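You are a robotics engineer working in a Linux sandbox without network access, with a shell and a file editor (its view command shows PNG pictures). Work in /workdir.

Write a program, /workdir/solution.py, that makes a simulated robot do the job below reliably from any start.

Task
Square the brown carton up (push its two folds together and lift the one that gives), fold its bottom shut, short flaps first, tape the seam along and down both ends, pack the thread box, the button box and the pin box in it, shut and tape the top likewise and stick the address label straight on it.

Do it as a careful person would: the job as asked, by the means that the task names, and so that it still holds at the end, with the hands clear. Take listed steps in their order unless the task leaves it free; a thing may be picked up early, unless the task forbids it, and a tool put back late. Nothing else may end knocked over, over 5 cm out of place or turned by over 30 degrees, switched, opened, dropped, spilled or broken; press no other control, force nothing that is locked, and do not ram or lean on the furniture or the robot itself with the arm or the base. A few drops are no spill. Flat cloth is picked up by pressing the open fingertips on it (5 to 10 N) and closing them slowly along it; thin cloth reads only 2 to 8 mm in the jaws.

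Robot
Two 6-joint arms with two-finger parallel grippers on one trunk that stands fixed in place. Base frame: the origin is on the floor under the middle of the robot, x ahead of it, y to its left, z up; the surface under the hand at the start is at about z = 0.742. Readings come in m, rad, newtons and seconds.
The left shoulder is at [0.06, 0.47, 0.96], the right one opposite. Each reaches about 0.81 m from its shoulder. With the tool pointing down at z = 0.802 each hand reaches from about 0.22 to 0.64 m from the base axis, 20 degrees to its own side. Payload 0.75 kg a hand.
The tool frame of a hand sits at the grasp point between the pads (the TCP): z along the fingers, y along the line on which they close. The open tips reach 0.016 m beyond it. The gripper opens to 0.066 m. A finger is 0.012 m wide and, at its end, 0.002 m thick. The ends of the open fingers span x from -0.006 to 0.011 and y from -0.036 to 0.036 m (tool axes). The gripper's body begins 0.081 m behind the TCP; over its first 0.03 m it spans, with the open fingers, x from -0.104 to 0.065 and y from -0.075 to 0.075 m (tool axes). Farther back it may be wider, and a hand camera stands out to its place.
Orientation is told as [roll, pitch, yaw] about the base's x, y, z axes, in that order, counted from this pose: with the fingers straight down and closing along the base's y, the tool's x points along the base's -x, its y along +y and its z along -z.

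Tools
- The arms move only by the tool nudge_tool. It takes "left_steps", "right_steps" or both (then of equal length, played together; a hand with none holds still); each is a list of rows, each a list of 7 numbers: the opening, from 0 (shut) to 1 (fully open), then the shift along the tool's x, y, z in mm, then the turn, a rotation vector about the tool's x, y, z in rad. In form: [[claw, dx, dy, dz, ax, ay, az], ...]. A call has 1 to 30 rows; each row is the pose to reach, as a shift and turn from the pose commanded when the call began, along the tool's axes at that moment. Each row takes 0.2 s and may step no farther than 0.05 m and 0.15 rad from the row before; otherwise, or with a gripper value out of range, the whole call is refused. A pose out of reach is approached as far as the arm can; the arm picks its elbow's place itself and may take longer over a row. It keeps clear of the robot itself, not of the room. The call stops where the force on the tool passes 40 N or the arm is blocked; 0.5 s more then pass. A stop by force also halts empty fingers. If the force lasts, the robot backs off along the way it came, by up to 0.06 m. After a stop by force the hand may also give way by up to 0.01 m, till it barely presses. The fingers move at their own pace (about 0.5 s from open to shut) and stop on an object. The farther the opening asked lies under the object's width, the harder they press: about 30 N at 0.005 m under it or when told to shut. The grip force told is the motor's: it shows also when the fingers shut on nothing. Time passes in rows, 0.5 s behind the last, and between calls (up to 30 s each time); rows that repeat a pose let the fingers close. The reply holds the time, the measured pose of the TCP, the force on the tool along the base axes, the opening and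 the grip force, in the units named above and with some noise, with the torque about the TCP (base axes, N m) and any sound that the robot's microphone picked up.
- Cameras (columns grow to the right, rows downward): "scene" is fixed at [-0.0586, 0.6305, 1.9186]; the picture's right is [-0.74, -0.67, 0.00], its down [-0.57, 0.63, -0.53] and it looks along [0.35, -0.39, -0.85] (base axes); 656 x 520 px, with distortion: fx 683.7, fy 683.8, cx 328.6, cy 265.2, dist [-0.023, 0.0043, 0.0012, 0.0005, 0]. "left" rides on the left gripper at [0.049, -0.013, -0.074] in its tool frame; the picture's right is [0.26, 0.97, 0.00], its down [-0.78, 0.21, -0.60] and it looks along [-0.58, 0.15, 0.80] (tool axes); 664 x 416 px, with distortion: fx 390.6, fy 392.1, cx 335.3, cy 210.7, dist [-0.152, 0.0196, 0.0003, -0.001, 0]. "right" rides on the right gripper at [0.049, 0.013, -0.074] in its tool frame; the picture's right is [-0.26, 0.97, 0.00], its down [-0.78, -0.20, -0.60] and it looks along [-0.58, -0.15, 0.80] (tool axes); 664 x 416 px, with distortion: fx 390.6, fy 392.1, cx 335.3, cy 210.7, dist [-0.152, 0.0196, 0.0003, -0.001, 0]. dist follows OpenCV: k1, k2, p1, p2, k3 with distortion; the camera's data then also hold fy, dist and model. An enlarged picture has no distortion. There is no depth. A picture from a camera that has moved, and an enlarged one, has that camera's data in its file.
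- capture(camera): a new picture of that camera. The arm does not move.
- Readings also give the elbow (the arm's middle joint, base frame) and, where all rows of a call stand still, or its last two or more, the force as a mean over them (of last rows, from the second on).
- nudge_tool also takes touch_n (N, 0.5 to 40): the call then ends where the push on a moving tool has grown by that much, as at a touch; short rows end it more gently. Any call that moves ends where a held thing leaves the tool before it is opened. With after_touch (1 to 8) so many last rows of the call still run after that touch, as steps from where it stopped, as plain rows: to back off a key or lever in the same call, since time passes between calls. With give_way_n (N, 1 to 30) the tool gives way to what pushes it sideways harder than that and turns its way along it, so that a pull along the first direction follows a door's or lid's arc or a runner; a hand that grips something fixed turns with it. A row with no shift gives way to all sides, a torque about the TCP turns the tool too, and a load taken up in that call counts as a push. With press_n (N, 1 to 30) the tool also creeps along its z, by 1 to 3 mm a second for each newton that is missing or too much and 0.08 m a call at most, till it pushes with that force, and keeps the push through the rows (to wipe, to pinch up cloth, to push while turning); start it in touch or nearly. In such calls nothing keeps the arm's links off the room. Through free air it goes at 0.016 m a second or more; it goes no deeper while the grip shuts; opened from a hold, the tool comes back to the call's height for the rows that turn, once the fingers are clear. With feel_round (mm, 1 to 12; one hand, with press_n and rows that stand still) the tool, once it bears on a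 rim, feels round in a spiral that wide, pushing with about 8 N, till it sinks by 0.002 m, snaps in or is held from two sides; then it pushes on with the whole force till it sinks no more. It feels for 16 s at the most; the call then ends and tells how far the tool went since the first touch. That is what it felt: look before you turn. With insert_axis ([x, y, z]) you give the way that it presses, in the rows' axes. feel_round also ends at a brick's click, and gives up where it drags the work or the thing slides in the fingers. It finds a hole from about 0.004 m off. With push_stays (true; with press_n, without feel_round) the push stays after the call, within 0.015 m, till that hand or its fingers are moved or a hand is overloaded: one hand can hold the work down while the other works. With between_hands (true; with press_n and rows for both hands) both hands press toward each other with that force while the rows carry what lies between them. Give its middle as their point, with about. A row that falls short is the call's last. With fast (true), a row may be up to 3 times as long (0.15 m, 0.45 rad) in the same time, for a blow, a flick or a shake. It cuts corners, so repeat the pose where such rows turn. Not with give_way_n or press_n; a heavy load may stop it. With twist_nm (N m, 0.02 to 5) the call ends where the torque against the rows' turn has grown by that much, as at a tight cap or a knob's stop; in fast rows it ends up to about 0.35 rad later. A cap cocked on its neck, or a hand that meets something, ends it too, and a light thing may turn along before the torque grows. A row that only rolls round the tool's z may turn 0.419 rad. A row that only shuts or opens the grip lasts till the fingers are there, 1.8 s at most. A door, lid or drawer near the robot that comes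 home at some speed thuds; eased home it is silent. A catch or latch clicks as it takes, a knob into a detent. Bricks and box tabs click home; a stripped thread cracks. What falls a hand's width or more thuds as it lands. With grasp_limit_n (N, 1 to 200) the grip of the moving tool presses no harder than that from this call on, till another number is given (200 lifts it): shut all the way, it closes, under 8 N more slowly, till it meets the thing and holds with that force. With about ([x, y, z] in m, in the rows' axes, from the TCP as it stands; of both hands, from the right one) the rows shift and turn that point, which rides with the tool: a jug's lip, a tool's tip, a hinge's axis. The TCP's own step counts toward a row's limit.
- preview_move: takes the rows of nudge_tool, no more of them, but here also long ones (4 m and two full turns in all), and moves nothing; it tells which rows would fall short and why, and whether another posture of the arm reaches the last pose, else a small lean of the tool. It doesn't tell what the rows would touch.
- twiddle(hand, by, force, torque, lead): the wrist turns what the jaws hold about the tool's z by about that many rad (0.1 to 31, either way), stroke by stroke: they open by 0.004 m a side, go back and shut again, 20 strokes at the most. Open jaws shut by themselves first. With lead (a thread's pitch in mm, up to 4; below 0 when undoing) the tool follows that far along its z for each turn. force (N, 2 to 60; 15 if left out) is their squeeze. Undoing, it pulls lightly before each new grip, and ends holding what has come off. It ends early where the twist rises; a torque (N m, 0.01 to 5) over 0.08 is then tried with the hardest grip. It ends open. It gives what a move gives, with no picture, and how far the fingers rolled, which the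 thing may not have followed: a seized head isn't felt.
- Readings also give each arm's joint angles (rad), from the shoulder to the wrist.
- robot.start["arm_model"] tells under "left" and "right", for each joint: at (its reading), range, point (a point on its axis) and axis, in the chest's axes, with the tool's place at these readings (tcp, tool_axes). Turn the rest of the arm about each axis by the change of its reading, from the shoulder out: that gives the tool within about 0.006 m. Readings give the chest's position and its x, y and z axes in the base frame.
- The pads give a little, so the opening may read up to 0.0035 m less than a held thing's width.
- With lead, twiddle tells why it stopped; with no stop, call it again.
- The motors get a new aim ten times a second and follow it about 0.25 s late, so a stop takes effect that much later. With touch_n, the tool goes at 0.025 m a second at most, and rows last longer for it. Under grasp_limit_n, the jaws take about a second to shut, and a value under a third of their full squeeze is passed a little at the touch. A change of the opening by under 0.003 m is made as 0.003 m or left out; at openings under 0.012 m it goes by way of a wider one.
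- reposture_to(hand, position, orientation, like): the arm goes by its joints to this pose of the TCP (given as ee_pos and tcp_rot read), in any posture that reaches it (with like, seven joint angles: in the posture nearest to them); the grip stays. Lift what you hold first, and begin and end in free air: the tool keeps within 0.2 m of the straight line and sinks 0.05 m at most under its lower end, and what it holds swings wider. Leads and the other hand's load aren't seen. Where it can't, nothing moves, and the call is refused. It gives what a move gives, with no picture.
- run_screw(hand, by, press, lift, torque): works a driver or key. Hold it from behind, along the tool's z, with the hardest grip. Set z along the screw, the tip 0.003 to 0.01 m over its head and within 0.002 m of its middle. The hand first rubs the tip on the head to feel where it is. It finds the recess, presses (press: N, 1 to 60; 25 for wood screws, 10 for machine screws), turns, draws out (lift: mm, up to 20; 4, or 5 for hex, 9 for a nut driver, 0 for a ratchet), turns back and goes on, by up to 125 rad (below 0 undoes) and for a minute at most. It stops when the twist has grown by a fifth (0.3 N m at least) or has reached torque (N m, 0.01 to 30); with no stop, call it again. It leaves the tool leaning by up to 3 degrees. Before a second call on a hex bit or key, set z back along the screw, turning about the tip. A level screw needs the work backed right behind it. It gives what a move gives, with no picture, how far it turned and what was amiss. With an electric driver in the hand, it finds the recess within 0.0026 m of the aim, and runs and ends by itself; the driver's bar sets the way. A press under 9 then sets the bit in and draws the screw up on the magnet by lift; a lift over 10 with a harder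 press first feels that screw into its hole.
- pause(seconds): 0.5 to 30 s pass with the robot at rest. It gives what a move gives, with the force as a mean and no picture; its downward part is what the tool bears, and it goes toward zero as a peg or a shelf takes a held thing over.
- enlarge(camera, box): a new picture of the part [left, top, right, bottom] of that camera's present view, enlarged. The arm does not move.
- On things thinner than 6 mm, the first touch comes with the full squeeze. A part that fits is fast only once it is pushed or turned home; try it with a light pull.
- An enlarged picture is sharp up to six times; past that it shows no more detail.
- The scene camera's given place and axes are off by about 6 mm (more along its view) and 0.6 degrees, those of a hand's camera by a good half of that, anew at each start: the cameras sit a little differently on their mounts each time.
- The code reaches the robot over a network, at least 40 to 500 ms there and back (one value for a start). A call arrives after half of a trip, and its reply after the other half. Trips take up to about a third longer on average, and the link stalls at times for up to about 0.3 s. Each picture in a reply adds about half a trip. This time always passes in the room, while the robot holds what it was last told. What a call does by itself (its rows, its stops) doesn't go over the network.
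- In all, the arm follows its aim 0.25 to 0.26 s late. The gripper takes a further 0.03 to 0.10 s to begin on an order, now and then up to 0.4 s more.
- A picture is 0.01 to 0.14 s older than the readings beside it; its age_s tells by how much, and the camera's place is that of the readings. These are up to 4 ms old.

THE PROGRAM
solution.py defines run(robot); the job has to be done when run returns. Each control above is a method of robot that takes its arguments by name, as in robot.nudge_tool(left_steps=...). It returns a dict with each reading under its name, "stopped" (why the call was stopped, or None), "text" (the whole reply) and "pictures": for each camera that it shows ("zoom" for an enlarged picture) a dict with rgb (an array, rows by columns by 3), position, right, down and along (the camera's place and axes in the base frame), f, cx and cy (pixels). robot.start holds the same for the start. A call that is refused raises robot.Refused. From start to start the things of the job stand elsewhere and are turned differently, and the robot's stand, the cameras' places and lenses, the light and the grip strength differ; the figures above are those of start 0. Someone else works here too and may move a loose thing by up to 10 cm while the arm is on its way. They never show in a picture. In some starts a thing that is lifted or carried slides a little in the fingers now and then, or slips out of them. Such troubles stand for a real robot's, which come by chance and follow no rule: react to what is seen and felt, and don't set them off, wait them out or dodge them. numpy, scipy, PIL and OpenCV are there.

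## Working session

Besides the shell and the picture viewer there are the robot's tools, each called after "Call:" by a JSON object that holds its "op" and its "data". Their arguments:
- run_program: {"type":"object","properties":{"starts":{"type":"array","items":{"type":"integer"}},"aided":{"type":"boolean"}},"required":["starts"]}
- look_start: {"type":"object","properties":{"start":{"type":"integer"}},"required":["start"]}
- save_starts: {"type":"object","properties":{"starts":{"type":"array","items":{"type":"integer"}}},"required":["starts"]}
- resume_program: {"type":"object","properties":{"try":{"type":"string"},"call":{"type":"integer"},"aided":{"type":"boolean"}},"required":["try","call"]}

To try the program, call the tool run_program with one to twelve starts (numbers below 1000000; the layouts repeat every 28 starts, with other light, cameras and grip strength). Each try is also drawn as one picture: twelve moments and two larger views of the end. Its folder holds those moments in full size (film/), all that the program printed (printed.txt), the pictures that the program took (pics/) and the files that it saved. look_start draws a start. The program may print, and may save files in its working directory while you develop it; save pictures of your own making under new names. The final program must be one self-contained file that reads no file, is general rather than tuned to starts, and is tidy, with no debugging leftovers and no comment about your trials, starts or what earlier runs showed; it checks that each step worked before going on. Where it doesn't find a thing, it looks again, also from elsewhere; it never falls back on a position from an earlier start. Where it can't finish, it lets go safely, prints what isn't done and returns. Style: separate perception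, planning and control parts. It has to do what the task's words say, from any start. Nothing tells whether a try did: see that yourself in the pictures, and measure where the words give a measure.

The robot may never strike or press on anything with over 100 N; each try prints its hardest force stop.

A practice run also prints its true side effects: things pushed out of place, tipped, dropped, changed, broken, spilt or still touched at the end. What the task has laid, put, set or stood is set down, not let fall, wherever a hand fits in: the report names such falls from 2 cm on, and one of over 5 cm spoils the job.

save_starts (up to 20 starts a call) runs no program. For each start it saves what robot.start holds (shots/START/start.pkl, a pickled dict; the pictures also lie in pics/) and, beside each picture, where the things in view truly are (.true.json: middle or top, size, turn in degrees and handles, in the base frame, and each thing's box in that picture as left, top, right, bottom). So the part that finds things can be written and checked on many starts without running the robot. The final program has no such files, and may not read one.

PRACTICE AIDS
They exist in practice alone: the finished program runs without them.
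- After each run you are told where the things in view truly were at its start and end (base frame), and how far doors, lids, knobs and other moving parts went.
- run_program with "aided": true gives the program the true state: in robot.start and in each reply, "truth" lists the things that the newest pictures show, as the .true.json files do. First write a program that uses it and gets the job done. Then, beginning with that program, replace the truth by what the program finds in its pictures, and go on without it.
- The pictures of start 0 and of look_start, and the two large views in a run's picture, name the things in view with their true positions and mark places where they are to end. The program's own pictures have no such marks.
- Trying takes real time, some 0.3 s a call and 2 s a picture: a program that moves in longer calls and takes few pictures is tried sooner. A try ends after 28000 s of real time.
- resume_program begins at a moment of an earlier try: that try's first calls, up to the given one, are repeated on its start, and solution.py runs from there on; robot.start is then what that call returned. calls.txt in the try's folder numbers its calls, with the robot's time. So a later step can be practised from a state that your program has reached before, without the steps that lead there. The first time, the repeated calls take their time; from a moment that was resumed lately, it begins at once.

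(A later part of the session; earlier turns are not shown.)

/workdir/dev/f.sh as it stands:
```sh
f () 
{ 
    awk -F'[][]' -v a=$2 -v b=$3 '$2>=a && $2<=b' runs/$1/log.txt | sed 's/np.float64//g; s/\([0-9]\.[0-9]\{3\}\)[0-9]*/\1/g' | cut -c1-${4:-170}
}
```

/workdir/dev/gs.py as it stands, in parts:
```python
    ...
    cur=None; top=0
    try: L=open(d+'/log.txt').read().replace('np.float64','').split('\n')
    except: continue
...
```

Call:
{"op": "run_program", "data": {"starts": [57,58,59,63,64,66,69,70,71,73,74,75], "aided": true}}

```text
start 57: the program ran to its end; ended at 1334 s after 622 calls; force stops 0; side effects: none; picture: runs/103_start57/film.png
truly, at the start (base frame, m): brown carton middle [0.384, 0.123, 0.744], turned -104.0 degrees; thread box middle [0.326, 0.539, 0.757], turned 128.0 degrees; brown carton inside top [0.343, 0.133, 0.815], turned -104.0 degrees; button box middle [0.416, 0.38, 0.756], turned -155.0 degrees; pin box middle [0.549, 0.357, 0.753], turned -104.0 degrees; address label middle [0.345, -0.204, 0.815], turned -103.0 degrees; brown carton back bottom flap middle [0.27, 0.007, 0.753], turned to 0.0 degrees (shut 90.0, open 0.0); brown carton right bottom flap middle [0.266, -0.023, 0.746], turned to -0.0 degrees (shut 90.0, open 0.0); brown carton back wall middle [0.351, -0.013, 0.753], turned to 178.0 degrees (shut 90.0, open 0.0); brown carton right wall middle [0.344, -0.042, 0.746], turned to 2.0 degrees (shut 90.0, open 0.0); brown carton front bottom flap middle [0.303, 0.143, 0.744], turned to 0.0 degrees (shut 90.0, open 0.0); brown carton left bottom flap middle [0.314, 0.171, 0.75], turned to 0.0 degrees (shut 90.0, open 0.0); brown carton left wall middle [0.391, 0.152, 0.75],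 turned to 2.0 degrees (shut 90.0, open 0.0); brown carton back top flap middle [0.433, -0.033, 0.753], turned to 0.0 degrees (shut 90.0, open 0.0); brown carton front top flap middle [0.466, 0.103, 0.744], turned to 0.0 degrees (shut 90.0, open 0.0); brown carton left top flap middle [0.469, 0.133, 0.75], turned to 0.0 degrees (shut 90.0, open 0.0)
truly, at the end (base frame, m): brown carton middle [0.429, 0.039, 0.792], turned -12.0 degrees; address label middle [0.423, 0.002, 0.843], turned -103.0 degrees; label feeder middle [0.377, -0.211, 0.777], turned -103.0 degrees; blue tape gun middle [0.561, -0.271, 0.769], turned 83.0 degrees; brown carton back wall middle [0.396, -0.101, 0.792], turned to 89.3 degrees (shut 90.0, open 0.0); brown carton back top flap middle [0.404, -0.066, 0.84], turned to 90.2 degrees (shut 90.0, open 0.0)
truly, parts that move: brown carton back bottom flap turns from 90 (shut) to 0 (open) degrees: 0 at the start, 0 to 90.3 on the way, 90 at the end; brown carton right bottom flap turns from 90 (shut) to 0 (open) degrees: -0 at the start, -0 to 146.7 on the way, 89.7 at the end; brown carton back wall turns from 90 (shut) to 0 (open) degrees: 178 at the start, 45 to 178 on the way, 89.3 at the end; brown carton right wall turns from 90 (shut) to 0 (open) degrees: 2 at the start, 2 to 135 on the way, 90.7 at the end; brown carton front bottom flap turns from 90 (shut) to 0 (open) degrees: 0 at the start, 0 to 90.3 on the way, 90 at the end; brown carton left bottom flap turns from 90 (shut) to 0 (open) degrees: 0 at the start, 0 to 144 on the way, 89.7 at the end; brown carton left wall turns from 90 (shut) to 0 (open) degrees: 2 at the start, 2 to 135 on the way, 90.7 at the end; brown carton back top flap turns from 90 (shut) to 0 (open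) degrees: 0 at the start, -2.2 to 90.3 on the way, 90.2 at the end

start 58: the program ran to its end; ended at 1351 s after 583 calls; force stops 0; side effects: none; picture: runs/103_start58/film.png
truly, at the start (base frame, m): brown carton middle [0.421, 0.041, 0.744], turned -80.0 degrees; thread box middle [0.337, 0.316, 0.757], turned -84.0 degrees; brown carton inside top [0.38, 0.034, 0.815], turned -80.0 degrees; button box middle [0.55, 0.295, 0.756], turned 119.0 degrees; pin box middle [0.445, 0.33, 0.753], turned -145.0 degrees; address label middle [0.318, -0.278, 0.815], turned -110.0 degrees; brown carton back bottom flap middle [0.363, -0.111, 0.753], turned to 0.0 degrees (shut 90.0, open 0.0); brown carton front bottom flap middle [0.339, 0.026, 0.744], turned to 0.0 degrees (shut 90.0, open 0.0); brown carton left bottom flap middle [0.337, 0.057, 0.75], turned to 0.0 degrees (shut 90.0, open 0.0); brown carton back wall middle [0.445, -0.097, 0.753], turned to 178.0 degrees (shut 90.0, open 0.0); brown carton left wall middle [0.416, 0.07, 0.75], turned to 2.0 degrees (shut 90.0, open 0.0); brown carton back top flap middle [0.528, -0.083, 0.753], turned to 0.0 degrees (shut 90.0, open 0.0); brown carton front top flap middle [0.504, 0.055, 0.744], turned to 0.0 degrees (shut 90.0, open 0.0); brown carton left top flap middle [0.495, 0.084, 0.75], turned to 0.0 degrees (shut 90.0, open 0.0); label feeder middle [0.349, -0.289, 0.777], turned -110.0 degrees
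truly, at the end (base frame, m): brown carton middle [0.432, -0.001, 0.792], turned -26.0 degrees; address label middle [0.418, -0.038, 0.842], turned -117.0 degrees; label feeder middle [0.349, -0.289, 0.777], turned -110.0 degrees; blue tape gun middle [0.597, -0.375, 0.769], turned 71.0 degrees; brown carton back wall middle [0.369, -0.13, 0.792], turned to 90.1 degrees (shut 90.0, open 0.0); brown carton back top flap middle [0.385, -0.098, 0.84], turned to 90.2 degrees (shut 90.0, open 0.0); brown carton right top flap middle [0.46, -0.095, 0.836], turned to 90.0 degrees (shut 90.0, open 0.0)
truly, parts that move: brown carton back bottom flap turns from 90 (shut) to 0 (open) degrees: 0 at the start, 0 to 90.3 on the way, 90 at the end; brown carton front bottom flap turns from 90 (shut) to 0 (open) degrees: 0 at the start, 0 to 90.3 on the way, 90 at the end; brown carton left bottom flap turns from 90 (shut) to 0 (open) degrees: 0 at the start, 0 to 143.8 on the way, 89.7 at the end; brown carton back wall turns from 90 (shut) to 0 (open) degrees: 178 at the start, 45 to 178 on the way, 90.1 at the end; brown carton left wall turns from 90 (shut) to 0 (open) degrees: 2 at the start, 2 to 135 on the way, 89.9 at the end; brown carton back top flap turns from 90 (shut) to 0 (open) degrees: 0 at the start, -0.1 to 90.3 on the way, 90.2 at the end; brown carton front top flap turns from 90 (shut) to 0 (open) degrees: 0 at the start, -0.2 to 90.3 on the way, 90.3 at the end; brown carton left top flap turns from 90 (shut) to 0 (open) degrees: 0 at the start, -0.7 to 139.8 on the way, 90 at the end

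start 59: the program ran to its end; ended at 1351 s after 586 calls; force stops 0; side effects: none; picture: runs/103_start59/film.png
truly, at the start (base frame, m): brown carton middle [0.391, 0.113, 0.744], turned -76.0 degrees; thread box middle [0.336, 0.301, 0.757], turned 171.0 degrees; brown carton inside top [0.351, 0.102, 0.815], turned -76.0 degrees; button box middle [0.583, 0.303, 0.756], turned -103.0 degrees; pin box middle [0.357, 0.404, 0.753], turned 62.0 degrees; address label middle [0.32, -0.25, 0.815], turned -89.0 degrees; brown carton back bottom flap middle [0.344, -0.043, 0.753], turned to 0.0 degrees (shut 90.0, open 0.0); brown carton right bottom flap middle [0.356, -0.072, 0.746], turned to -0.0 degrees (shut 90.0, open 0.0); brown carton back wall middle [0.426, -0.023, 0.753], turned to 178.0 degrees (shut 90.0, open 0.0); brown carton front bottom flap middle [0.31, 0.092, 0.744], turned to 0.0 degrees (shut 90.0, open 0.0); brown carton left bottom flap middle [0.307, 0.122, 0.75], turned to 0.0 degrees (shut 90.0, open 0.0); brown carton left top flap middle [0.462, 0.162, 0.75], turned to 0.0 degrees (shut 90.0, open 0.0); brown carton right wall middle [0.433, -0.052, 0.746], turned to 2.0 degrees (shut 90.0, open 0.0); brown carton left wall middle [0.384, 0.142, 0.75], turned to 2.0 degrees (shut 90.0, open 0.0); label feeder middle [0.353, -0.249, 0.777], turned -89.0 degrees; brown carton front top flap middle [0.473, 0.133, 0.744], turned to 0.0 degrees (shut 90.0, open 0.0)
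truly, at the end (base frame, m): brown carton middle [0.442, 0.031, 0.792], turned -15.0 degrees; address label middle [0.436, -0.01, 0.842], turned -106.0 degrees; label feeder middle [0.353, -0.249, 0.777], turned -89.0 degrees; blue tape gun middle [0.548, -0.356, 0.769], turned 96.0 degrees; brown carton back wall middle [0.405, -0.108, 0.792], turned to 90.0 degrees (shut 90.0, open 0.0); brown carton back top flap middle [0.414, -0.073, 0.84], turned to 90.2 degrees (shut 90.0, open 0.0)
truly, parts that move: brown carton back bottom flap turns from 90 (shut) to 0 (open) degrees: 0 at the start, -0.9 to 90.3 on the way, 90 at the end; brown carton right bottom flap turns from 90 (shut) to 0 (open) degrees: -0 at the start, -0 to 143 on the way, 89.7 at the end; brown carton back wall turns from 90 (shut) to 0 (open) degrees: 178 at the start, 45 to 178 on the way, 90 at the end; brown carton front bottom flap turns from 90 (shut) to 0 (open) degrees: 0 at the start, -0.6 to 90.3 on the way, 90 at the end; brown carton left bottom flap turns from 90 (shut) to 0 (open) degrees: 0 at the start, 0 to 144.6 on the way, 89.7 at the end; brown carton left top flap turns from 90 (shut) to 0 (open) degrees: 0 at the start, -0.3 to 139.8 on the way, 90 at the end; brown carton right wall turns from 90 (shut) to 0 (open) degrees: 2 at the start, 2 to 135 on the way, 90 at the end; brown carton left wall turns from 90 (shut) to 0 (open) degrees: 2 at the start, 2 to 135 on the way, 90 at the end

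start 63: the program ran to its end; ended at 1450 s after 627 calls; force stops 0; side effects: none; picture: runs/103_start63/film.png
truly, at the start (base frame, m): brown carton middle [0.465, 0.109, 0.744], turned -94.0 degrees; thread box middle [0.414, 0.337, 0.757], turned 65.0 degrees; brown carton inside top [0.423, 0.111, 0.815], turned -94.0 degrees; button box middle [0.624, 0.407, 0.756], turned 104.0 degrees; pin box middle [0.517, 0.317, 0.753], turned -51.0 degrees; address label middle [0.455, -0.252, 0.815], turned -69.0 degrees; brown carton back bottom flap middle [0.372, -0.026, 0.753], turned to 0.0 degrees (shut 90.0, open 0.0); brown carton front bottom flap middle [0.381, 0.114, 0.744], turned to 0.0 degrees (shut 90.0, open 0.0); brown carton back wall middle [0.456, -0.031, 0.753], turned to 178.0 degrees (shut 90.0, open 0.0); brown carton left bottom flap middle [0.387, 0.144, 0.75], turned to 0.0 degrees (shut 90.0, open 0.0); brown carton left wall middle [0.467, 0.139, 0.75], turned to 2.0 degrees (shut 90.0, open 0.0); brown carton back top flap middle [0.54, -0.036, 0.753], turned to 0.0 degrees (shut 90.0, open 0.0); label feeder middle [0.486, -0.24, 0.777], turned -69.0 degrees; brown carton front top flap middle [0.549, 0.103, 0.744], turned to 0.0 degrees (shut 90.0, open 0.0); brown carton left top flap middle [0.547, 0.133, 0.75], turned to 0.0 degrees (shut 90.0, open 0.0)
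truly, at the end (base frame, m): brown carton middle [0.504, 0.018, 0.792], turned -23.0 degrees; address label middle [0.492, -0.019, 0.842], turned -113.0 degrees; label feeder middle [0.485, -0.24, 0.777], turned -69.0 degrees; brown carton back wall middle [0.449, -0.115, 0.792], turned to 90.8 degrees (shut 90.0, open 0.0); brown carton back top flap middle [0.463, -0.082, 0.84], turned to 90.2 degrees (shut 90.0, open 0.0)
truly, parts that move: brown carton back bottom flap turns from 90 (shut) to 0 (open) degrees: 0 at the start, 0 to 90.3 on the way, 90 at the end; brown carton front bottom flap turns from 90 (shut) to 0 (open) degrees: 0 at the start, 0 to 90.3 on the way, 90 at the end; brown carton back wall turns from 90 (shut) to 0 (open) degrees: 178 at the start, 45 to 178 on the way, 90.8 at the end; brown carton left bottom flap turns from 90 (shut) to 0 (open) degrees: 0 at the start, 0 to 144.4 on the way, 89.7 at the end; brown carton left wall turns from 90 (shut) to 0 (open) degrees: 2 at the start, 2 to 135 on the way, 89.2 at the end; brown carton back top flap turns from 90 (shut) to 0 (open) degrees: 0 at the start, -3.7 to 90.3 on the way, 90.2 at the end; brown carton front top flap turns from 90 (shut) to 0 (open) degrees: 0 at the start, -0.7 to 90.3 on the way, 90.3 at the end; brown carton left top flap turns from 90 (shut) to 0 (open) degrees: 0 at the start, -1.8 to 139.8 on the way, 90 at the end

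start 64: the program ran to its end; ended at 1656 s after 818 calls; force stops 0; side effects: none; picture: runs/103_start64/film.png
truly, at the start (base frame, m): brown carton middle [0.499, 0.094, 0.744], turned -96.0 degrees; thread box middle [0.404, 0.344, 0.757], turned 79.0 degrees; brown carton inside top [0.457, 0.098, 0.815], turned -96.0 degrees; button box middle [0.617, 0.381, 0.756], turned 168.0 degrees; pin box middle [0.558, 0.3, 0.753], turned -179.0 degrees; address label middle [0.406, -0.274, 0.815], turned -83.0 degrees; brown carton back bottom flap middle [0.401, -0.036, 0.753], turned to 0.0 degrees (shut 90.0, open 0.0); brown carton back wall middle [0.484, -0.045, 0.753], turned to 178.0 degrees (shut 90.0, open 0.0); brown carton front bottom flap middle [0.415, 0.103, 0.744], turned to 0.0 degrees (shut 90.0, open 0.0); label feeder middle [0.439, -0.27, 0.777], turned -83.0 degrees; brown carton left bottom flap middle [0.422, 0.132, 0.75], turned to 0.0 degrees (shut 90.0, open 0.0); brown carton back top flap middle [0.567, -0.054, 0.753], turned to 0.0 degrees (shut 90.0, open 0.0); brown carton left wall middle [0.502, 0.124, 0.75], turned to 2.0 degrees (shut 90.0, open 0.0); brown carton front top flap middle [0.582, 0.085, 0.744], turned to 0.0 degrees (shut 90.0, open 0.0); brown carton left top flap middle [0.581, 0.115, 0.75], turned to 0.0 degrees (shut 90.0, open 0.0)
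truly, at the end (base frame, m): brown carton middle [0.524, -0.025, 0.792], turned -26.0 degrees; address label middle [0.513, -0.063, 0.842], turned -116.0 degrees; label feeder middle [0.439, -0.27, 0.777], turned -83.0 degrees; brown carton back wall middle [0.461, -0.154, 0.792], turned to 89.7 degrees (shut 90.0, open 0.0); brown carton back top flap middle [0.476, -0.122, 0.84], turned to 90.2 degrees (shut 90.0, open 0.0)
truly, parts that move: brown carton back bottom flap turns from 90 (shut) to 0 (open) degrees: 0 at the start, 0 to 90.3 on the way, 90 at the end; brown carton back wall turns from 90 (shut) to 0 (open) degrees: 178 at the start, 45 to 178 on the way, 89.7 at the end; brown carton front bottom flap turns from 90 (shut) to 0 (open) degrees: 0 at the start, 0 to 90.3 on the way, 90 at the end; brown carton left bottom flap turns from 90 (shut) to 0 (open) degrees: 0 at the start, -8.8 to 144.6 on the way, 89.7 at the end; brown carton back top flap turns from 90 (shut) to 0 (open) degrees: 0 at the start, -1.4 to 90.3 on the way, 90.2 at the end; brown carton left wall turns from 90 (shut) to 0 (open) degrees: 2 at the start, 2 to 135 on the way, 90.3 at the end; brown carton front top flap turns from 90 (shut) to 0 (open) degrees: 0 at the start, -0.6 to 90.3 on the way, 90.3 at the end; brown carton left top flap turns from 90 (shut) to 0 (open) degrees: 0 at the start, -8.2 to 138.6 on the way, 90 at the end

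start 66: the program ran to its end; ended at 1473 s after 730 calls; force stops 0; side effects: none; picture: runs/103_start66/film.png
truly, at the start (base frame, m): brown carton middle [0.368, 0.141, 0.744], turned -18.0 degrees; thread box middle [0.389, 0.375, 0.757], turned 1.0 degrees; brown carton inside top [0.355, 0.101, 0.815], turned -18.0 degrees; button box middle [0.543, 0.376, 0.756], turned -103.0 degrees; pin box middle [0.304, 0.492, 0.753], turned -93.0 degrees; address label middle [0.306, -0.234, 0.815], turned -88.0 degrees; brown carton left bottom flap middle [0.315, 0.074, 0.75], turned to 0.0 degrees (shut 90.0, open 0.0); brown carton front bottom flap middle [0.343, 0.062, 0.744], turned to 0.0 degrees (shut 90.0, open 0.0); brown carton left wall middle [0.339, 0.151, 0.75], turned to 2.0 degrees (shut 90.0, open 0.0); brown carton back bottom flap middle [0.476, 0.019, 0.753], turned to 0.0 degrees (shut 90.0, open 0.0); brown carton left top flap middle [0.363, 0.227, 0.75], turned to 0.0 degrees (shut 90.0, open 0.0); brown carton front top flap middle [0.393, 0.221, 0.744], turned to 0.0 degrees (shut 90.0, open 0.0); brown carton back wall middle [0.501, 0.099, 0.753], turned to 178.0 degrees (shut 90.0, open 0.0); label feeder middle [0.339, -0.233, 0.777], turned -88.0 degrees; brown carton back top flap middle [0.527, 0.179, 0.753], turned to 0.0 degrees (shut 90.0, open 0.0); blue tape gun middle [0.584, -0.266, 0.769], turned 93.0 degrees
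truly, at the end (base frame, m): brown carton middle [0.428, 0.049, 0.792], turned -15.0 degrees; address label middle [0.422, 0.01, 0.842], turned -106.0 degrees; label feeder middle [0.339, -0.233, 0.777], turned -88.0 degrees; blue tape gun middle [0.576, -0.262, 0.769], turned 95.0 degrees; brown carton back wall middle [0.39, -0.089, 0.792], turned to 90.0 degrees (shut 90.0, open 0.0)
truly, parts that move: brown carton left bottom flap turns from 90 (shut) to 0 (open) degrees: 0 at the start, 0 to 143.5 on the way, 89.7 at the end; brown carton front bottom flap turns from 90 (shut) to 0 (open) degrees: 0 at the start, 0 to 90.3 on the way, 90 at the end; brown carton left wall turns from 90 (shut) to 0 (open) degrees: 2 at the start, 2 to 135 on the way, 90 at the end; brown carton back bottom flap turns from 90 (shut) to 0 (open) degrees: 0 at the start, 0 to 90.4 on the way, 90 at the end; brown carton left top flap turns from 90 (shut) to 0 (open) degrees: 0 at the start, -0.3 to 139.9 on the way, 90 at the end; brown carton front top flap turns from 90 (shut) to 0 (open) degrees: 0 at the start, 0 to 90.4 on the way, 90.3 at the end; brown carton back wall turns from 90 (shut) to 0 (open) degrees: 178 at the start, 45 to 178 on the way, 90 at the end; brown carton back top flap turns from 90 (shut) to 0 (open) degrees: 0 at the start, -1.1 to 90.3 on the way, 90.2 at the end

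start 69: the program ran to its end; ended at 1380 s after 692 calls; force stops 1, the hardest at 46 N; side effects: none; picture: runs/103_start69/film.png
truly, at the start (base frame, m): brown carton middle [0.397, 0.148, 0.744], turned 2.0 degrees; thread box middle [0.38, 0.367, 0.757], turned -45.0 degrees; brown carton inside top [0.398, 0.106, 0.815], turned 2.0 degrees; button box middle [0.61, 0.355, 0.756], turned -111.0 degrees; pin box middle [0.405, 0.516, 0.753], turned 100.0 degrees; address label middle [0.338, -0.191, 0.815], turned -117.0 degrees; brown carton left bottom flap middle [0.369, 0.067, 0.75], turned to 0.0 degrees (shut 90.0, open 0.0); brown carton front bottom flap middle [0.399, 0.064, 0.744], turned to 0.0 degrees (shut 90.0, open 0.0); brown carton left wall middle [0.367, 0.147, 0.75], turned to 2.0 degrees (shut 90.0, open 0.0); brown carton left top flap middle [0.364, 0.227, 0.75], turned to 0.0 degrees (shut 90.0, open 0.0); brown carton front top flap middle [0.394, 0.232, 0.744], turned to 0.0 degrees (shut 90.0, open 0.0); label feeder middle [0.368, -0.206, 0.777], turned -117.0 degrees; brown carton back top flap middle [0.534, 0.236, 0.753], turned to 0.0 degrees (shut 90.0, open 0.0); brown carton back bottom flap middle [0.539, 0.068, 0.753], turned to 0.0 degrees (shut 90.0, open 0.0); brown carton back wall middle [0.536, 0.152, 0.753], turned to 178.0 degrees (shut 90.0, open 0.0); brown carton right bottom flap middle [0.569, 0.073, 0.746], turned to -0.0 degrees (shut 90.0, open 0.0)
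truly, at the end (base frame, m): brown carton middle [0.435, 0.051, 0.792], turned -17.0 degrees; address label middle [0.428, 0.009, 0.842], turned -107.0 degrees; label feeder middle [0.367, -0.206, 0.777], turned -117.0 degrees; blue tape gun middle [0.559, -0.293, 0.769], turned 93.0 degrees; brown carton back wall middle [0.393, -0.086, 0.792], turned to 89.9 degrees (shut 90.0, open 0.0)
truly, parts that move: brown carton left bottom flap turns from 90 (shut) to 0 (open) degrees: 0 at the start, 0 to 144.7 on the way, 89.7 at the end; brown carton front bottom flap turns from 90 (shut) to 0 (open) degrees: 0 at the start, -0.4 to 90.3 on the way, 90 at the end; brown carton left wall turns from 90 (shut) to 0 (open) degrees: 2 at the start, 2 to 135 on the way, 90.1 at the end; brown carton left top flap turns from 90 (shut) to 0 (open) degrees: 0 at the start, -0.5 to 139.8 on the way, 90 at the end; brown carton front top flap turns from 90 (shut) to 0 (open) degrees: 0 at the start, -3.7 to 90.4 on the way, 90.3 at the end; brown carton back top flap turns from 90 (shut) to 0 (open) degrees: 0 at the start, -5.6 to 90.3 on the way, 90.2 at the end; brown carton back bottom flap turns from 90 (shut) to 0 (open) degrees: 0 at the start, -0.6 to 90.3 on the way, 90 at the end; brown carton back wall turns from 90 (shut) to 0 (open) degrees: 178 at the start, 45 to 178 on the way, 89.9 at the end

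start 70: the program ran to its end; ended at 1246 s after 602 calls; force stops 0; side effects: none; picture: runs/103_start70/film.png
truly, at the start (base frame, m): brown carton middle [0.431, 0.203, 0.744], turned -111.0 degrees; thread box middle [0.326, 0.436, 0.757], turned 5.0 degrees; brown carton inside top [0.392, 0.218, 0.815], turned -111.0 degrees; button box middle [0.517, 0.496, 0.756], turned 72.0 degrees; pin box middle [0.424, 0.561, 0.753], turned -161.0 degrees; address label middle [0.307, -0.17, 0.815], turned -90.0 degrees; brown carton right bottom flap middle [0.295, 0.073, 0.746], turned to -0.0 degrees (shut 90.0, open 0.0); brown carton back bottom flap middle [0.303, 0.103, 0.753], turned to 0.0 degrees (shut 90.0, open 0.0); brown carton back wall middle [0.381, 0.072, 0.753], turned to 178.0 degrees (shut 90.0, open 0.0); label feeder middle [0.34, -0.17, 0.777], turned -90.0 degrees; brown carton back top flap middle [0.459, 0.042, 0.753], turned to 0.0 degrees (shut 90.0, open 0.0); brown carton left bottom flap middle [0.368, 0.26, 0.75], turned to 0.0 degrees (shut 90.0, open 0.0); brown carton front bottom flap middle [0.353, 0.233, 0.744], turned to 0.0 degrees (shut 90.0, open 0.0); brown carton left wall middle [0.442, 0.231, 0.75], turned to 2.0 degrees (shut 90.0, open 0.0); brown carton front top flap middle [0.51, 0.173, 0.744], turned to 0.0 degrees (shut 90.0, open 0.0); brown carton left top flap middle [0.517, 0.202, 0.75], turned to 0.0 degrees (shut 90.0, open 0.0)
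truly, at the end (base frame, m): brown carton middle [0.426, 0.069, 0.792], turned -18.0 degrees; address label middle [0.417, 0.03, 0.843], turned -109.0 degrees; label feeder middle [0.34, -0.17, 0.777], turned -90.0 degrees; cuff block middle [0.635, -0.62, 0.753], turned -8.0 degrees
truly, parts that move: brown carton right bottom flap turns from 90 (shut) to 0 (open) degrees: -0 at the start, -0 to 144.2 on the way, 89.7 at the end; brown carton back bottom flap turns from 90 (shut) to 0 (open) degrees: 0 at the start, 0 to 90.3 on the way, 90 at the end; brown carton back wall turns from 90 (shut) to 0 (open) degrees: 178 at the start, 45 to 178 on the way, 90.4 at the end; brown carton back top flap turns from 90 (shut) to 0 (open) degrees: 0 at the start, -2.3 to 90.3 on the way, 90.3 at the end; brown carton left bottom flap turns from 90 (shut) to 0 (open) degrees: 0 at the start, 0 to 143.9 on the way, 89.7 at the end; brown carton front bottom flap turns from 90 (shut) to 0 (open) degrees: 0 at the start, 0 to 90.3 on the way, 90 at the end; brown carton left wall turns from 90 (shut) to 0 (open) degrees: 2 at the start, 2 to 135 on the way, 89.6 at the end; brown carton front top flap turns from 90 (shut) to 0 (open) degrees: 0 at the start, 0 to 90.3 on the way, 90.3 at the end

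start 71: the program ran to its end; ended at 1242 s after 609 calls; force stops 0; side effects: none; picture: runs/103_start71/film.png
truly, at the start (base frame, m): brown carton middle [0.463, 0.07, 0.744], turned -90.0 degrees; thread box middle [0.415, 0.301, 0.757], turned -29.0 degrees; brown carton inside top [0.421, 0.07, 0.815], turned -90.0 degrees; button box middle [0.637, 0.262, 0.756], turned -46.0 degrees; pin box middle [0.379, 0.451, 0.753], turned -121.0 degrees; address label middle [0.354, -0.325, 0.815], turned -98.0 degrees; brown carton back bottom flap middle [0.378, -0.069, 0.753], turned to 0.0 degrees (shut 90.0, open 0.0); brown carton front bottom flap middle [0.379, 0.07, 0.744], turned to 0.0 degrees (shut 90.0, open 0.0); brown carton left bottom flap middle [0.383, 0.101, 0.75], turned to 0.0 degrees (shut 90.0, open 0.0); brown carton back wall middle [0.462, -0.07, 0.753], turned to 178.0 degrees (shut 90.0, open 0.0); brown carton left wall middle [0.463, 0.1, 0.75], turned to 2.0 degrees (shut 90.0, open 0.0); brown carton back top flap middle [0.546, -0.07, 0.753], turned to 0.0 degrees (shut 90.0, open 0.0); brown carton front top flap middle [0.547, 0.069, 0.744], turned to 0.0 degrees (shut 90.0, open 0.0); brown carton left top flap middle [0.543, 0.1, 0.75], turned to 0.0 degrees (shut 90.0, open 0.0); label feeder middle [0.387, -0.329, 0.777], turned -98.0 degrees
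truly, at the end (base frame, m): brown carton middle [0.486, -0.026, 0.792], turned -29.0 degrees; address label middle [0.472, -0.06, 0.842], turned -120.0 degrees; label feeder middle [0.387, -0.329, 0.777], turned -98.0 degrees; blue tape gun middle [0.556, -0.398, 0.769], turned 97.0 degrees; brown carton back wall middle [0.419, -0.153, 0.792], turned to 90.7 degrees (shut 90.0, open 0.0); brown carton back top flap middle [0.436, -0.122, 0.84], turned to 90.2 degrees (shut 90.0, open 0.0); brown carton right top flap middle [0.51, -0.121, 0.836], turned to 90.0 degrees (shut 90.0, open 0.0)
truly, parts that move: brown carton back bottom flap turns from 90 (shut) to 0 (open) degrees: 0 at the start, -1.4 to 90.3 on the way, 90 at the end; brown carton front bottom flap turns from 90 (shut) to 0 (open) degrees: 0 at the start, -1.4 to 90.3 on the way, 90 at the end; brown carton left bottom flap turns from 90 (shut) to 0 (open) degrees: 0 at the start, 0 to 144.3 on the way, 89.8 at the end; brown carton back wall turns from 90 (shut) to 0 (open) degrees: 178 at the start, 45 to 178 on the way, 90.7 at the end; brown carton left wall turns from 90 (shut) to 0 (open) degrees: 2 at the start, 2 to 135 on the way, 89.2 at the end; brown carton back top flap turns from 90 (shut) to 0 (open) degrees: 0 at the start, -4.3 to 90.3 on the way, 90.2 at the end; brown carton front top flap turns from 90 (shut) to 0 (open) degrees: 0 at the start, -0.3 to 90.4 on the way, 90.3 at the end; brown carton left top flap turns from 90 (shut) to 0 (open) degrees: 0 at the start, -4.4 to 139.7 on the way, 90 at the end

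start 73: the program ran to its end; ended at 1232 s after 613 calls; force stops 0; side effects: none; picture: runs/103_start73/film.png
truly, at the start (base frame, m): brown carton middle [0.416, 0.215, 0.744], turned -97.0 degrees; thread box middle [0.35, 0.425, 0.757], turned 0.0 degrees; brown carton inside top [0.374, 0.22, 0.815], turned -97.0 degrees; button box middle [0.457, 0.4, 0.756], turned -73.0 degrees; pin box middle [0.425, 0.546, 0.753], turned 112.0 degrees; address label middle [0.323, -0.18, 0.815], turned -106.0 degrees; brown carton back bottom flap middle [0.317, 0.085, 0.753], turned to 0.0 degrees (shut 90.0, open 0.0); brown carton right bottom flap middle [0.317, 0.055, 0.746], turned to -0.0 degrees (shut 90.0, open 0.0); brown carton back wall middle [0.4, 0.076, 0.753], turned to 178.0 degrees (shut 90.0, open 0.0); brown carton right wall middle [0.396, 0.046, 0.746], turned to 2.0 degrees (shut 90.0, open 0.0); brown carton front bottom flap middle [0.333, 0.224, 0.744], turned to 0.0 degrees (shut 90.0, open 0.0); brown carton right top flap middle [0.476, 0.037, 0.746], turned to -0.0 degrees (shut 90.0, open 0.0); brown carton back top flap middle [0.483, 0.066, 0.753], turned to 0.0 degrees (shut 90.0, open 0.0); brown carton left bottom flap middle [0.34, 0.254, 0.75], turned to 0.0 degrees (shut 90.0, open 0.0); label feeder middle [0.355, -0.189, 0.777], turned -106.0 degrees; brown carton left wall middle [0.419, 0.245, 0.75], turned to 2.0 degrees (shut 90.0, open 0.0)
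truly, at the end (base frame, m): brown carton middle [0.432, 0.055, 0.792], turned -15.0 degrees; address label middle [0.426, 0.012, 0.842], turned -106.0 degrees; label feeder middle [0.355, -0.188, 0.777], turned -106.0 degrees; cuff block middle [0.635, -0.62, 0.753], turned -8.0 degrees
truly, parts that move: brown carton back bottom flap turns from 90 (shut) to 0 (open) degrees: 0 at the start, 0 to 90.3 on the way, 90 at the end; brown carton right bottom flap turns from 90 (shut) to 0 (open) degrees: -0 at the start, -0 to 147.7 on the way, 89.7 at the end; brown carton back wall turns from 90 (shut) to 0 (open) degrees: 178 at the start, 45 to 178 on the way, 90.5 at the end; brown carton right wall turns from 90 (shut) to 0 (open) degrees: 2 at the start, 2 to 135 on the way, 89.5 at the end; brown carton front bottom flap turns from 90 (shut) to 0 (open) degrees: 0 at the start, 0 to 90.3 on the way, 90 at the end; brown carton right top flap turns from 90 (shut) to 0 (open) degrees: -0 at the start, -0 to 137.7 on the way, 90 at the end; brown carton back top flap turns from 90 (shut) to 0 (open) degrees: 0 at the start, -1.7 to 90.3 on the way, 90.2 at the end; brown carton left bottom flap turns from 90 (shut) to 0 (open) degrees: 0 at the start, 0 to 144.6 on the way, 89.7 at the end

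start 74: the program ran to its end; ended at 1345 s after 661 calls; force stops 0; side effects: none; picture: runs/103_start74/film.png
truly, at the start (base frame, m): brown carton middle [0.424, 0.084, 0.744], turned -54.0 degrees; thread box middle [0.512, 0.437, 0.757], turned 28.0 degrees; brown carton inside top [0.39, 0.059, 0.815], turned -54.0 degrees; button box middle [0.375, 0.289, 0.756], turned -117.0 degrees; pin box middle [0.375, 0.43, 0.753], turned 41.0 degrees; address label middle [0.31, -0.282, 0.815], turned -78.0 degrees; brown carton left bottom flap middle [0.342, 0.061, 0.75], turned to 0.0 degrees (shut 90.0, open 0.0); brown carton front bottom flap middle [0.356, 0.034, 0.744], turned to 0.0 degrees (shut 90.0, open 0.0); brown carton left wall middle [0.407, 0.108, 0.75], turned to 2.0 degrees (shut 90.0, open 0.0); brown carton left top flap middle [0.471, 0.155, 0.75], turned to 0.0 degrees (shut 90.0, open 0.0); brown carton back bottom flap middle [0.438, -0.079, 0.753], turned to 0.0 degrees (shut 90.0, open 0.0); brown carton front top flap middle [0.492, 0.133, 0.744], turned to 0.0 degrees (shut 90.0, open 0.0); brown carton back wall middle [0.506, -0.03, 0.753], turned to 178.0 degrees (shut 90.0, open 0.0); label feeder middle [0.343, -0.275, 0.777], turned -78.0 degrees; brown carton back top flap middle [0.574, 0.019, 0.753], turned to 0.0 degrees (shut 90.0, open 0.0)
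truly, at the end (base frame, m): brown carton middle [0.431, 0.043, 0.792], turned -14.0 degrees; address label middle [0.425, 0.003, 0.842], turned -104.0 degrees; label feeder middle [0.343, -0.274, 0.777], turned -78.0 degrees; blue tape gun middle [0.576, -0.337, 0.769], turned 80.0 degrees; brown carton back wall middle [0.395, -0.097, 0.792], turned to 89.9 degrees (shut 90.0, open 0.0); brown carton back top flap middle [0.404, -0.062, 0.84], turned to 90.2 degrees (shut 90.0, open 0.0)
truly, parts that move: brown carton left bottom flap turns from 90 (shut) to 0 (open) degrees: 0 at the start, 0 to 144.4 on the way, 89.7 at the end; brown carton front bottom flap turns from 90 (shut) to 0 (open) degrees: 0 at the start, 0 to 90.3 on the way, 90 at the end; brown carton left wall turns from 90 (shut) to 0 (open) degrees: 2 at the start, 2 to 135 on the way, 90.1 at the end; brown carton left top flap turns from 90 (shut) to 0 (open) degrees: 0 at the start, -0.2 to 139.8 on the way, 90 at the end; brown carton back bottom flap turns from 90 (shut) to 0 (open) degrees: 0 at the start, 0 to 90.3 on the way, 90 at the end; brown carton front top flap turns from 90 (shut) to 0 (open) degrees: 0 at the start, 0 to 90.3 on the way, 90.3 at the end; brown carton back wall turns from 90 (shut) to 0 (open) degrees: 178 at the start, 45 to 178 on the way, 89.9 at the end; brown carton back top flap turns from 90 (shut) to 0 (open) degrees: 0 at the start, -2.5 to 90.3 on the way, 90.2 at the end

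start 75: the program ran to its end; ended at 1444 s after 621 calls; force stops 0; side effects: none; picture: runs/103_start75/film.png
truly, at the start (base frame, m): brown carton middle [0.386, 0.088, 0.744], turned -95.0 degrees; thread box middle [0.511, 0.369, 0.757], turned -41.0 degrees; brown carton inside top [0.344, 0.092, 0.815], turned -95.0 degrees; button box middle [0.338, 0.32, 0.756], turned -120.0 degrees; pin box middle [0.308, 0.438, 0.753], turned 114.0 degrees; address label middle [0.319, -0.225, 0.815], turned -109.0 degrees; brown carton back bottom flap middle [0.29, -0.044, 0.753], turned to 0.0 degrees (shut 90.0, open 0.0); brown carton back wall middle [0.373, -0.051, 0.753], turned to 178.0 degrees (shut 90.0, open 0.0); brown carton front bottom flap middle [0.302, 0.095, 0.744], turned to 0.0 degrees (shut 90.0, open 0.0); brown carton left bottom flap middle [0.309, 0.125, 0.75], turned to 0.0 degrees (shut 90.0, open 0.0); brown carton left wall middle [0.389, 0.118, 0.75], turned to 2.0 degrees (shut 90.0, open 0.0); brown carton back top flap middle [0.457, -0.059, 0.753], turned to 0.0 degrees (shut 90.0, open 0.0); brown carton front top flap middle [0.469, 0.081, 0.744], turned to 0.0 degrees (shut 90.0, open 0.0); brown carton left top flap middle [0.468, 0.111, 0.75], turned to 0.0 degrees (shut 90.0, open 0.0); label feeder middle [0.35, -0.235, 0.777], turned -109.0 degrees
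truly, at the end (base frame, m): brown carton middle [0.436, 0.035, 0.792], turned -16.0 degrees; address label middle [0.429, -0.003, 0.842], turned -106.0 degrees; label feeder middle [0.35, -0.235, 0.777], turned -109.0 degrees; blue tape gun middle [0.57, -0.311, 0.769], turned 90.0 degrees; brown carton back wall middle [0.398, -0.103, 0.792], turned to 90.0 degrees (shut 90.0, open 0.0); brown carton back top flap middle [0.407, -0.069, 0.84], turned to 90.2 degrees (shut 90.0, open 0.0)
truly, parts that move: brown carton back bottom flap turns from 90 (shut) to 0 (open) degrees: 0 at the start, -1.3 to 90.3 on the way, 90 at the end; brown carton back wall turns from 90 (shut) to 0 (open) degrees: 178 at the start, 45 to 178 on the way, 90 at the end; brown carton front bottom flap turns from 90 (shut) to 0 (open) degrees: 0 at the start, -0.7 to 90.3 on the way, 90 at the end; brown carton left bottom flap turns from 90 (shut) to 0 (open) degrees: 0 at the start, 0 to 144.5 on the way, 89.7 at the end; brown carton left wall turns from 90 (shut) to 0 (open) degrees: 2 at the start, 2 to 135 on the way, 90 at the end; brown carton back top flap turns from 90 (shut) to 0 (open) degrees: 0 at the start, -1.7 to 90.3 on the way, 90.2 at the end; brown carton front top flap turns from 90 (shut) to 0 (open) degrees: 0 at the start, -0.2 to 90.3 on the way, 90.3 at the end; brown carton left top flap turns from 90 (shut) to 0 (open) degrees: 0 at the start, 0 to 139.8 on the way, 90 at the end
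```

```bash
cd /workdir; for d in runs/103_*; do echo "== ${d##*_} $(grep -c CKPT $d/log.txt)"; grep -h "Trying\|TROUBLE\|!!\|label on\|thud\|Traceback" $d/log.txt | cut -c1-130; grep -h " tape \[" $d/log.txt | awk '{ok=1; for(i=3;i<=NF;i++){x=$i; gsub(/[][]/,"",x); if(x!="" && x+0<0.08) ok=0}; if(!ok) print}'; done; python3 - <<'EOF'
import glob,re,numpy as np
for cam in ('right','left'):
    A=[]
    for f in glob.glob('/workdir/runs/103_*/log.txt'):
        for l in open(f):
            if f'held {cam}' in l: A.append([float(x) for x in re.findall(r'-?\d+\.?\d*|nan',l.split(cam)[1])])
    A=np.array(A); print(cam,len(A)); print(np.nanmean(A,0).round(1)); print(np.nanstd(A,0).round(1)); print(np.sort(A[:,0]))
EOF
grep -h "26, [0-9.]*, -1" runs/103_*/log.txt | awk '{print}' | grep -c . ; python3 dev/gs.py 103 | head -8 | cut -c1-400
```

```text
== start57 13
[469] Trying again, as a hand was held up.
[620] label on 0.99983215 [0.0038 0.0347 0.0025] -0.48069920432015145
== start58 13
[581] label on 0.9985582 [0.0044 0.0328 0.0025] -0.82166842978814
== start59 13
[584] label on 0.99053574 [0.005  0.0304 0.0025] -0.8891053308071797
== start63 13
[613] label on 0.6427262 [0.003  0.0329 0.0025] -0.7109140196975332
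== start64 13
[73] !! stopped in row 13 (left hand): the held thing left the tool; the commanded pose is now the measured one
[73] Trying again, as stopped in row 13 (left hand): the held thing left the tool; the commanded pose is now the measured one.
[181] !! stopped in row 3 (right hand): the arm was blocked; the commanded pose is now the measured one
[181] Trying again, as stopped in row 3 (right hand): the arm was blocked; the commanded pose is now the measured one.
[446] !! stopped in row 3 (left hand): the held thing left the tool; the commanded pose is now the measured one
[462] !! stopped in row 1 (left hand): the held thing left the tool; the commanded pose is now the measured one
[462] Trying again, as stopped in row 1 (left hand): the held thing left the tool; the commanded pose is now the measured one.
[803] label on 0.99901235 [0.0071 0.0326 0.0025] -0.6039141391683529
== start66 13
[728] label on 0.93857056 [0.0051 0.0319 0.0025] -0.7726954860198312
[299] tape [ 0.   -0.    0.66  0.62  0.62  0.63  0.63  0.66  0.27  0.24]
[369] tape [0.   0.65 0.64 0.65 0.64 0.64 0.64 0.62 0.24 0.21]
== start69 13
[279] Trying again, as a hand was held up.
[411] !! stopped in row 3 (left hand): the force on the tool passed its limit at 46 N (the readings are from after the stop); the 
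[411] Trying again, as stopped in row 3 (left hand): the force on the tool passed its limit at 46 N (the readings are from after t
[690] label on 0.99475014 [0.0063 0.029  0.0025] -0.3569408872641553
== start70 13
[600] label on 0.9826328 [0.004  0.0321 0.0025] -0.8342025721899233
== start71 13
[607] label on 0.9285157 [0.0033 0.0351 0.0025] -1.1651310050926362
== start73 13
[599] label on 0.9914628 [0.0046 0.0283 0.0025] -0.5632354181939672
== start74 13
[334] !! stopped in row 3 (left hand): the held thing left the tool; the commanded pose is now the measured one
[334] Trying again, as stopped in row 3 (left hand): the held thing left the tool; the commanded pose is now the measured one.
[658] label on 0.9966011 [0.0049 0.0322 0.0025] -0.1617933266306899
== start75 13
[619] label on 0.98426104 [0.003  0.0328 0.0025] -0.5790067876407754
right 29
[ 3.3 -1.9 -0.3 -1.7  1.2 -0.1 -0.1  3.4  0.7 -8.4  3.7  0.1 -0.4 -1.2
  2.8  0. ]
[ 3.6  3.1  3.5  5.5  3.   1.3  0.6  4.   3.  18.8  3.4  3.1  5.8  3.
  3.9  0.3]
[ 0.2  0.4  0.4  0.5  0.6  0.8  0.8  1.   1.2  1.5  2.   2.1  2.1  2.2
  2.3  2.3  2.9  3.1  3.1  3.2  3.5  3.9  4.9  5.3 10.7 11.3 15.9  nan
  nan]
left 26
[ 2.1 -0.8  1.8  1.7  0.6 -0.7  0.1  3.3 -1.2 -4.4  3.4 -0.7  1.7 -0.7
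  2.  -0.2]
[ 1.2  1.1  2.6  2.4  1.2  0.5  0.5  2.9  2.6 10.3  2.8  2.2  4.5  0.9
  1.8  0.5]
[0.2 0.7 0.7 0.8 0.9 0.9 1.  1.2 1.3 1.3 1.7 1.7 1.8 1.9 2.3 2.3 2.4 2.5
 2.6 3.  3.1 3.1 3.3 3.5 4.4 4.9]
176
-20 8t/-1 8t/2
-16 6.5t/2 6.5/-1 8/2
-12 6.5/1 5t/6 8t/-1
-8 5/5 6.5/-2 11/10 8t/6 9.5/4
-4 8t/3 6.5t/3
0 8t/5 8/2 6.5t/1
4 8/6 6.5/0 8t/5 6.5/5
8 6.5/0 8t/0
```

```bash
cd /workdir && grep -H -B1 "held right \(1[0-9]\.\|nan\)" runs/103_*/log.txt | sed 's/runs.103_//; s/.log.txt//' | cut -c1-200; echo; grep -h "held\|26, \|44, \|52, \|60, \|68, \|heard\| tape \[\|(-0.119\|(-0.104" runs/103_start66/log.txt | sed 's/np.float64//g' | awk -F'[][]' '$2>=255 && $2<=440' | cut -c1-170 | grep -v "heard rip$" | head -60
```

```text
start64-[654] gun 0.73 [ -6.   2. -55.] [ 0. 11.  0.]
start64:[654]   held right 11.3 est-true [-2. -1. -3.] [0. 1. 0.] true-nominal roller [ -3.   3. -52.] grasp [ -1.   4. -16.] [-0. 11. -0.]
start64-[657] gun 0.73 [-0.  0.  1.] [ 1. -1.  0.]
start64:[657]   held right 10.7 est-true [-2.  1. -1.] [-2. -0.  1.] true-nominal roller [ -4.   2. -54.] grasp [ -2.   3. -17.] [ 2. 11. -1.]
start64-[660] gun 0.71 [ -1.  -0. -15.] [-0.  5. -0.]
start64:[660]   held right 15.9 est-true [-1. -0. -7.] [2. 1. 0.] true-nominal roller [ -7.   3. -63.] grasp [ -3.   3. -15.] [-2. 15. -0.]
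--
start71-[263] gun 0.21 [  5.   1. -28.] [0. 8. 0.]
start71:[263]   held right nan est-true [-6. -8. 14.] [-1. -3. -0.] true-nominal roller [  6.   8. -14.] grasp [ 6.  7. -3.] [1. 3. 0.]
--
start71-[501] gun 0.22 [  6.   1. -10.] [0. 2. 0.]
start71:[501]   held right nan est-true [-3. -7. 11.] [ 3. -3.  0.] true-nominal roller [  3.   7. -11.] grasp [ 2.  7. -3.] [-3.  3. -0.]

[255]   roll (0.088, 0.026, 77, -1, 0) at [88.  0. 24.]  F [ 4. 17.  0.] g 21.8 ff 32 q2 1.32
[256] heard rip, rip
[264] heard rip, rip
[265] heard rip, rip, rip
[265]   roll (-0.104, 0.014, 45, -1, -10) at [-103.   -1.   11.]  F [  8. -10.  -2.] g 21.8 ff 33 q2 1.23
[266]   roll (-0.119, -0.005, 28, 0, 0) at [-117.    3.   -2.]  F [ 11. -10.  -4.] g 21.8 ff 32 q2 1.11
[268]   roll (-0.114, -0.0086, 26, 2, -1) at [-115.   -0.  -11.]  F [-0.  1. -1.] g 21.8 ff 33 q2 1.13
[269]   roll (-0.114, (-0.007315866317807882), 26, 3.5, -1) at [-112.   -1.  -12.]  F [-7.  4. -4.] g 21.8 ff 32 q2 1.14
[270]   roll (-0.114, (-0.005198227880417678), 26, 5, -1) at [-109.   -1.   -9.]  F [-3.  1. -9.] g 21.9 ff 33 q2 1.13
[271]   roll (-0.114, (-0.0018740724310445898), 26, 6.5, -1) at [-104.    1.   -1.]  F [ -7.   7. -10.] g 22.0 ff 34 q2 1.12
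[272]   roll (-0.114, (0.002520550526540195), 26, 8, -1) at [-104.    0.    1.]  F [ -8.   5. -10.] g 22.0 ff 33 q2 1.12
[273]   roll (-0.114, (0.002906873935007331), 26, 9.5, -1) at [-103.   -0.    3.]  F [-11.   8.  -9.] g 22.1 ff 33 q2 1.12
[274]   roll (-0.114, (0.003838914253669369), 26, 11, -1) at [-100.   -0.    4.]  F [ -6.   2. -10.] g 22.2 ff 33 q2 1.11
[275]   roll (-0.114, (0.005950244789142713), 26, 12.5, -1) at [-98.   0.   5.]  F [-7.  2. -9.] g 22.3 ff 33 q2 1.11
[276]   roll (-0.114, (-0.01610134227905341), 26, 12.5, -1) at [-95.   3. -14.]  F [-6. -0.  0.] g 22.2 ff 33 q2 1.13
[277] heard snap
[277]   roll (-0.114, (-0.01610134227905341), 44, 7, 0) at [-87.   2. -15.]  F [-13.  15.  -4.] g 22.4 ff 33 q2 1.27
[299] tape [ 0.   -0.    0.66  0.62  0.62  0.63  0.63  0.66  0.27  0.24]
[311]   held right 2.0 est-true [-2. -2. -1.] [ 0.  0. -1.] true-nominal roller [ 2. -0. 12.] grasp [ 3. -1.  4.] [-0. -2.  0.]
[324]   held left 2.5 est-true [1. 4. 1.] [-2. -1.  0.] true-nominal roller [ 1. -2. 12.] grasp [ 2. -1.  7.] [ 1. -1. -0.]
[326] heard rip, rip
[329]   roll (0.088, 0.026, 77, -1, 0) at [88.  1. 26.]  F [ 5. 18.  1.] g 21.8 ff 33 q2 1.25
[330] heard rip, rip
[337] heard rip, rip
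[338] heard rip, rip, rip
[338]   roll (-0.104, 0.014, 45, -1, -10) at [-118.   -3.   -0.]  F [ 6. -7. -5.] g 21.9 ff 33 q2 1.31
[339]   roll (-0.119, -0.005, 28, 0, 0) at [-116.    2.   -5.]  F [  9. -11.  -4.] g 21.8 ff 32 q2 1.23
[341]   roll (-0.114, -0.0086, 26, 2, -1) at [-114.   -1.  -11.]  F [-3.  1. -1.] g 21.8 ff 32 q2 1.25
[342]   roll (-0.114, (-0.006730967015043261), 26, 3.5, -1) at [-114.   -2.  -10.]  F [-5.  3. -4.] g 21.8 ff 33 q2 1.26
[343]   roll (-0.114, (-0.006386658357749393), 26, 5, -1) at [-113.   -2.  -10.]  F [-3.  1. -7.] g 21.8 ff 33 q2 1.25
[344]   roll (-0.114, (-0.005433263576467215), 26, 6.5, -1) at [-111.   -2.   -7.]  F [-4.  0. -9.] g 21.9 ff 33 q2 1.25
[345]   roll (-0.114, (-0.0039339534137419595), 26, 8, -1) at [-109.   -1.   -5.]  F [ -7.   3. -11.] g 22.0 ff 32 q2 1.24
[346]   roll (-0.114, (-0.0024470714437411917), 26, 9.5, -1) at [-107.   -1.   -1.]  F [ -8.   6. -10.] g 22.2 ff 33 q2 1.24
[347]   roll (-0.114, (-0.026181362418405095), 26, 9.5, -1) at [-102.   -1.  -25.]  F [-5.  1. -0.] g 22.6 ff 33 q2 1.27
[348] heard snap
[348]   roll (-0.114, (-0.026181362418405095), 44, 7, 0) at [-96.  -0. -27.]  F [-13.  15.  -6.] g 22.9 ff 33 q2 1.37
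[369] tape [0.   0.65 0.64 0.65 0.64 0.64 0.64 0.62 0.24 0.21]
[384]   held right 0.6 est-true [-3. -3. -9.] [ 7.  2. -1.] true-nominal roller [ 4.  2. 14.] grasp [ 4. -1.  3.] [-7. -2.  0.]
[398]   held left 0.7 est-true [-2.  6.  2.] [ 0. -0.  1.] true-nominal roller [ 1. -4.  6.] grasp [ 2. -2.  5.] [-1. -0. -1.]
[401] heard rip, rip
[404]   roll (0.088, 0.026, 77, -1, 0) at [85.  1. 26.]  F [ 5. 18.  2.] g 21.8 ff 33 q2 1.21
[405] heard rip, rip
[413] heard rip, rip
[414] heard rip, rip
[414]   roll (-0.104, 0.014, 45, -1, -10) at [-103.   -2.   15.]  F [  7. -10.  -1.] g 21.9 ff 33 q2 1.29
[415]   roll (-0.119, -0.005, 28, 0, 0) at [-117.    2.   -3.]  F [  9. -11.  -4.] g 21.8 ff 33 q2 1.21
[416]   roll (-0.114, -0.0086, 26, 2, -1) at [-116.    2.  -10.]  F [-3.  0.  0.] g 21.9 ff 32 q2 1.23
[417]   roll (-0.114, -0.0086, 26, 3.5, -1) at [-116.    1.  -12.]  F [-2. -1. -1.] g 21.8 ff 33 q2 1.23
[418]   roll (-0.114, (-0.008520907876327189), 26, 5, -1) at [-115.    1.  -11.]  F [-4. -0. -0.] g 21.9 ff 33 q2 1.23
[419]   roll (-0.114, (-0.00793478197493085), 26, 6.5, -1) at [-115.    0.  -11.]  F [ 1. -6. -3.] g 21.9 ff 32 q2 1.23
[420]   roll (-0.114, (-0.03459799350062976), 26, 6.5, -1) at [-113.    2.  -34.]  F [-5. -1. -0.] g 22.0 ff 33 q2 1.27
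[421] heard snap
[421]   roll (-0.114, (-0.03459799350062976), 44, 6.5, 0) at [-101.    1.  -36.]  F [-14.  15.  -7.] g 23.1 ff 33 q2 1.37
```

```bash
cd /workdir && . dev/f.sh; f 103_start69 395 440 170 | grep -v "^.\{0,8\}lag" | head -30; f 103_start69 268 290 170 | head -24;  f 103_start57 460 476 170 | head -20
```

```text
[400] spot [0.407 0.046 0.792] -99 1.0 0.69
[405] track [0.41  0.047 0.792] -99 [90. -1. -1.  2. -1.] 0.67
[405]    true (array([0.404, 0.05 , 0.792]), -99.0) Kbf=90 fbf=90 lbf=90 lw=90 rw=90 ([0.476, 0.039, 0.792], -99.0, 90)
[405] CKPT 6 t=834 real=723 cpu=48
[409] recognise thread box [0.326 0.379 0.757] -166 [0.89]
[411] !! stopped in row 3 (left hand): the force on the tool passed its limit at 46 N (the readings are from after the stop); the commanded pose is now the measured one
[411] STOP stopped in row 3 (left hand): the force  |l [363 384 789] e[0 0 0] r[0 0 0] F[-1 -1  5] g66
[411] Trying again, as stopped in row 3 (left hand): the force on the tool passed its limit at 46 N (the readings are from after the stop); the commanded pose is now the 
[423] track [0.408 0.048 0.792] -98 [90. -1. -1.  2. -0.] 0.7
[423]    true (array([0.404, 0.05 , 0.792]), -99.0) Kbf=90 fbf=90 lbf=90 lw=90 rw=90 ([0.476, 0.039, 0.792], -99.0, 90)
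[427] recognise thread box [0.38  0.378 0.757] 13 [0.39, 0.92]
[430] recognise thread box [0.38  0.377 0.757] 13 [0.93]
[270] track [ 0.389 -0.02   0.861] -27 [91. -1. 91. -1. 83.] 0.73
[270]    true (array([ 0.387, -0.018,  0.861]), -26.0) ftf=1 lbf=88 lw=90 rbf=90 rw=90 ([0.356, -0.082, 0.861], -26.0, 90)
[274] lag [1, 5]
[275] lag [1, 1]
[276] lag [2, 10]
[277] lag [1, 14]
[278] lag [2, 34]
[279] Trying again, as a hand was held up.
[286] spot [ 0.384 -0.034  0.861] -25 1.0 0.62
[460] track [ 0.411 -0.02   0.792] -13 [88. -0. 81.  1. 80.] 0.85
[460]    true (array([ 0.41 , -0.022,  0.792]), -13.0) Kbf=90 fbf=90 ltf=85 lw=91 rtf=83 rw=91 ([0.428, 0.048, 0.792], -13.0, 90)
[464] lag [2, 2]
[465] lag [1, 2]
[466] lag [3, 9]
[467] lag [4, 18]
[468] lag [9, 34]
[469] Trying again, as a hand was held up.
[476] spot [ 0.411 -0.031  0.792] -10 1.0 0.76
```

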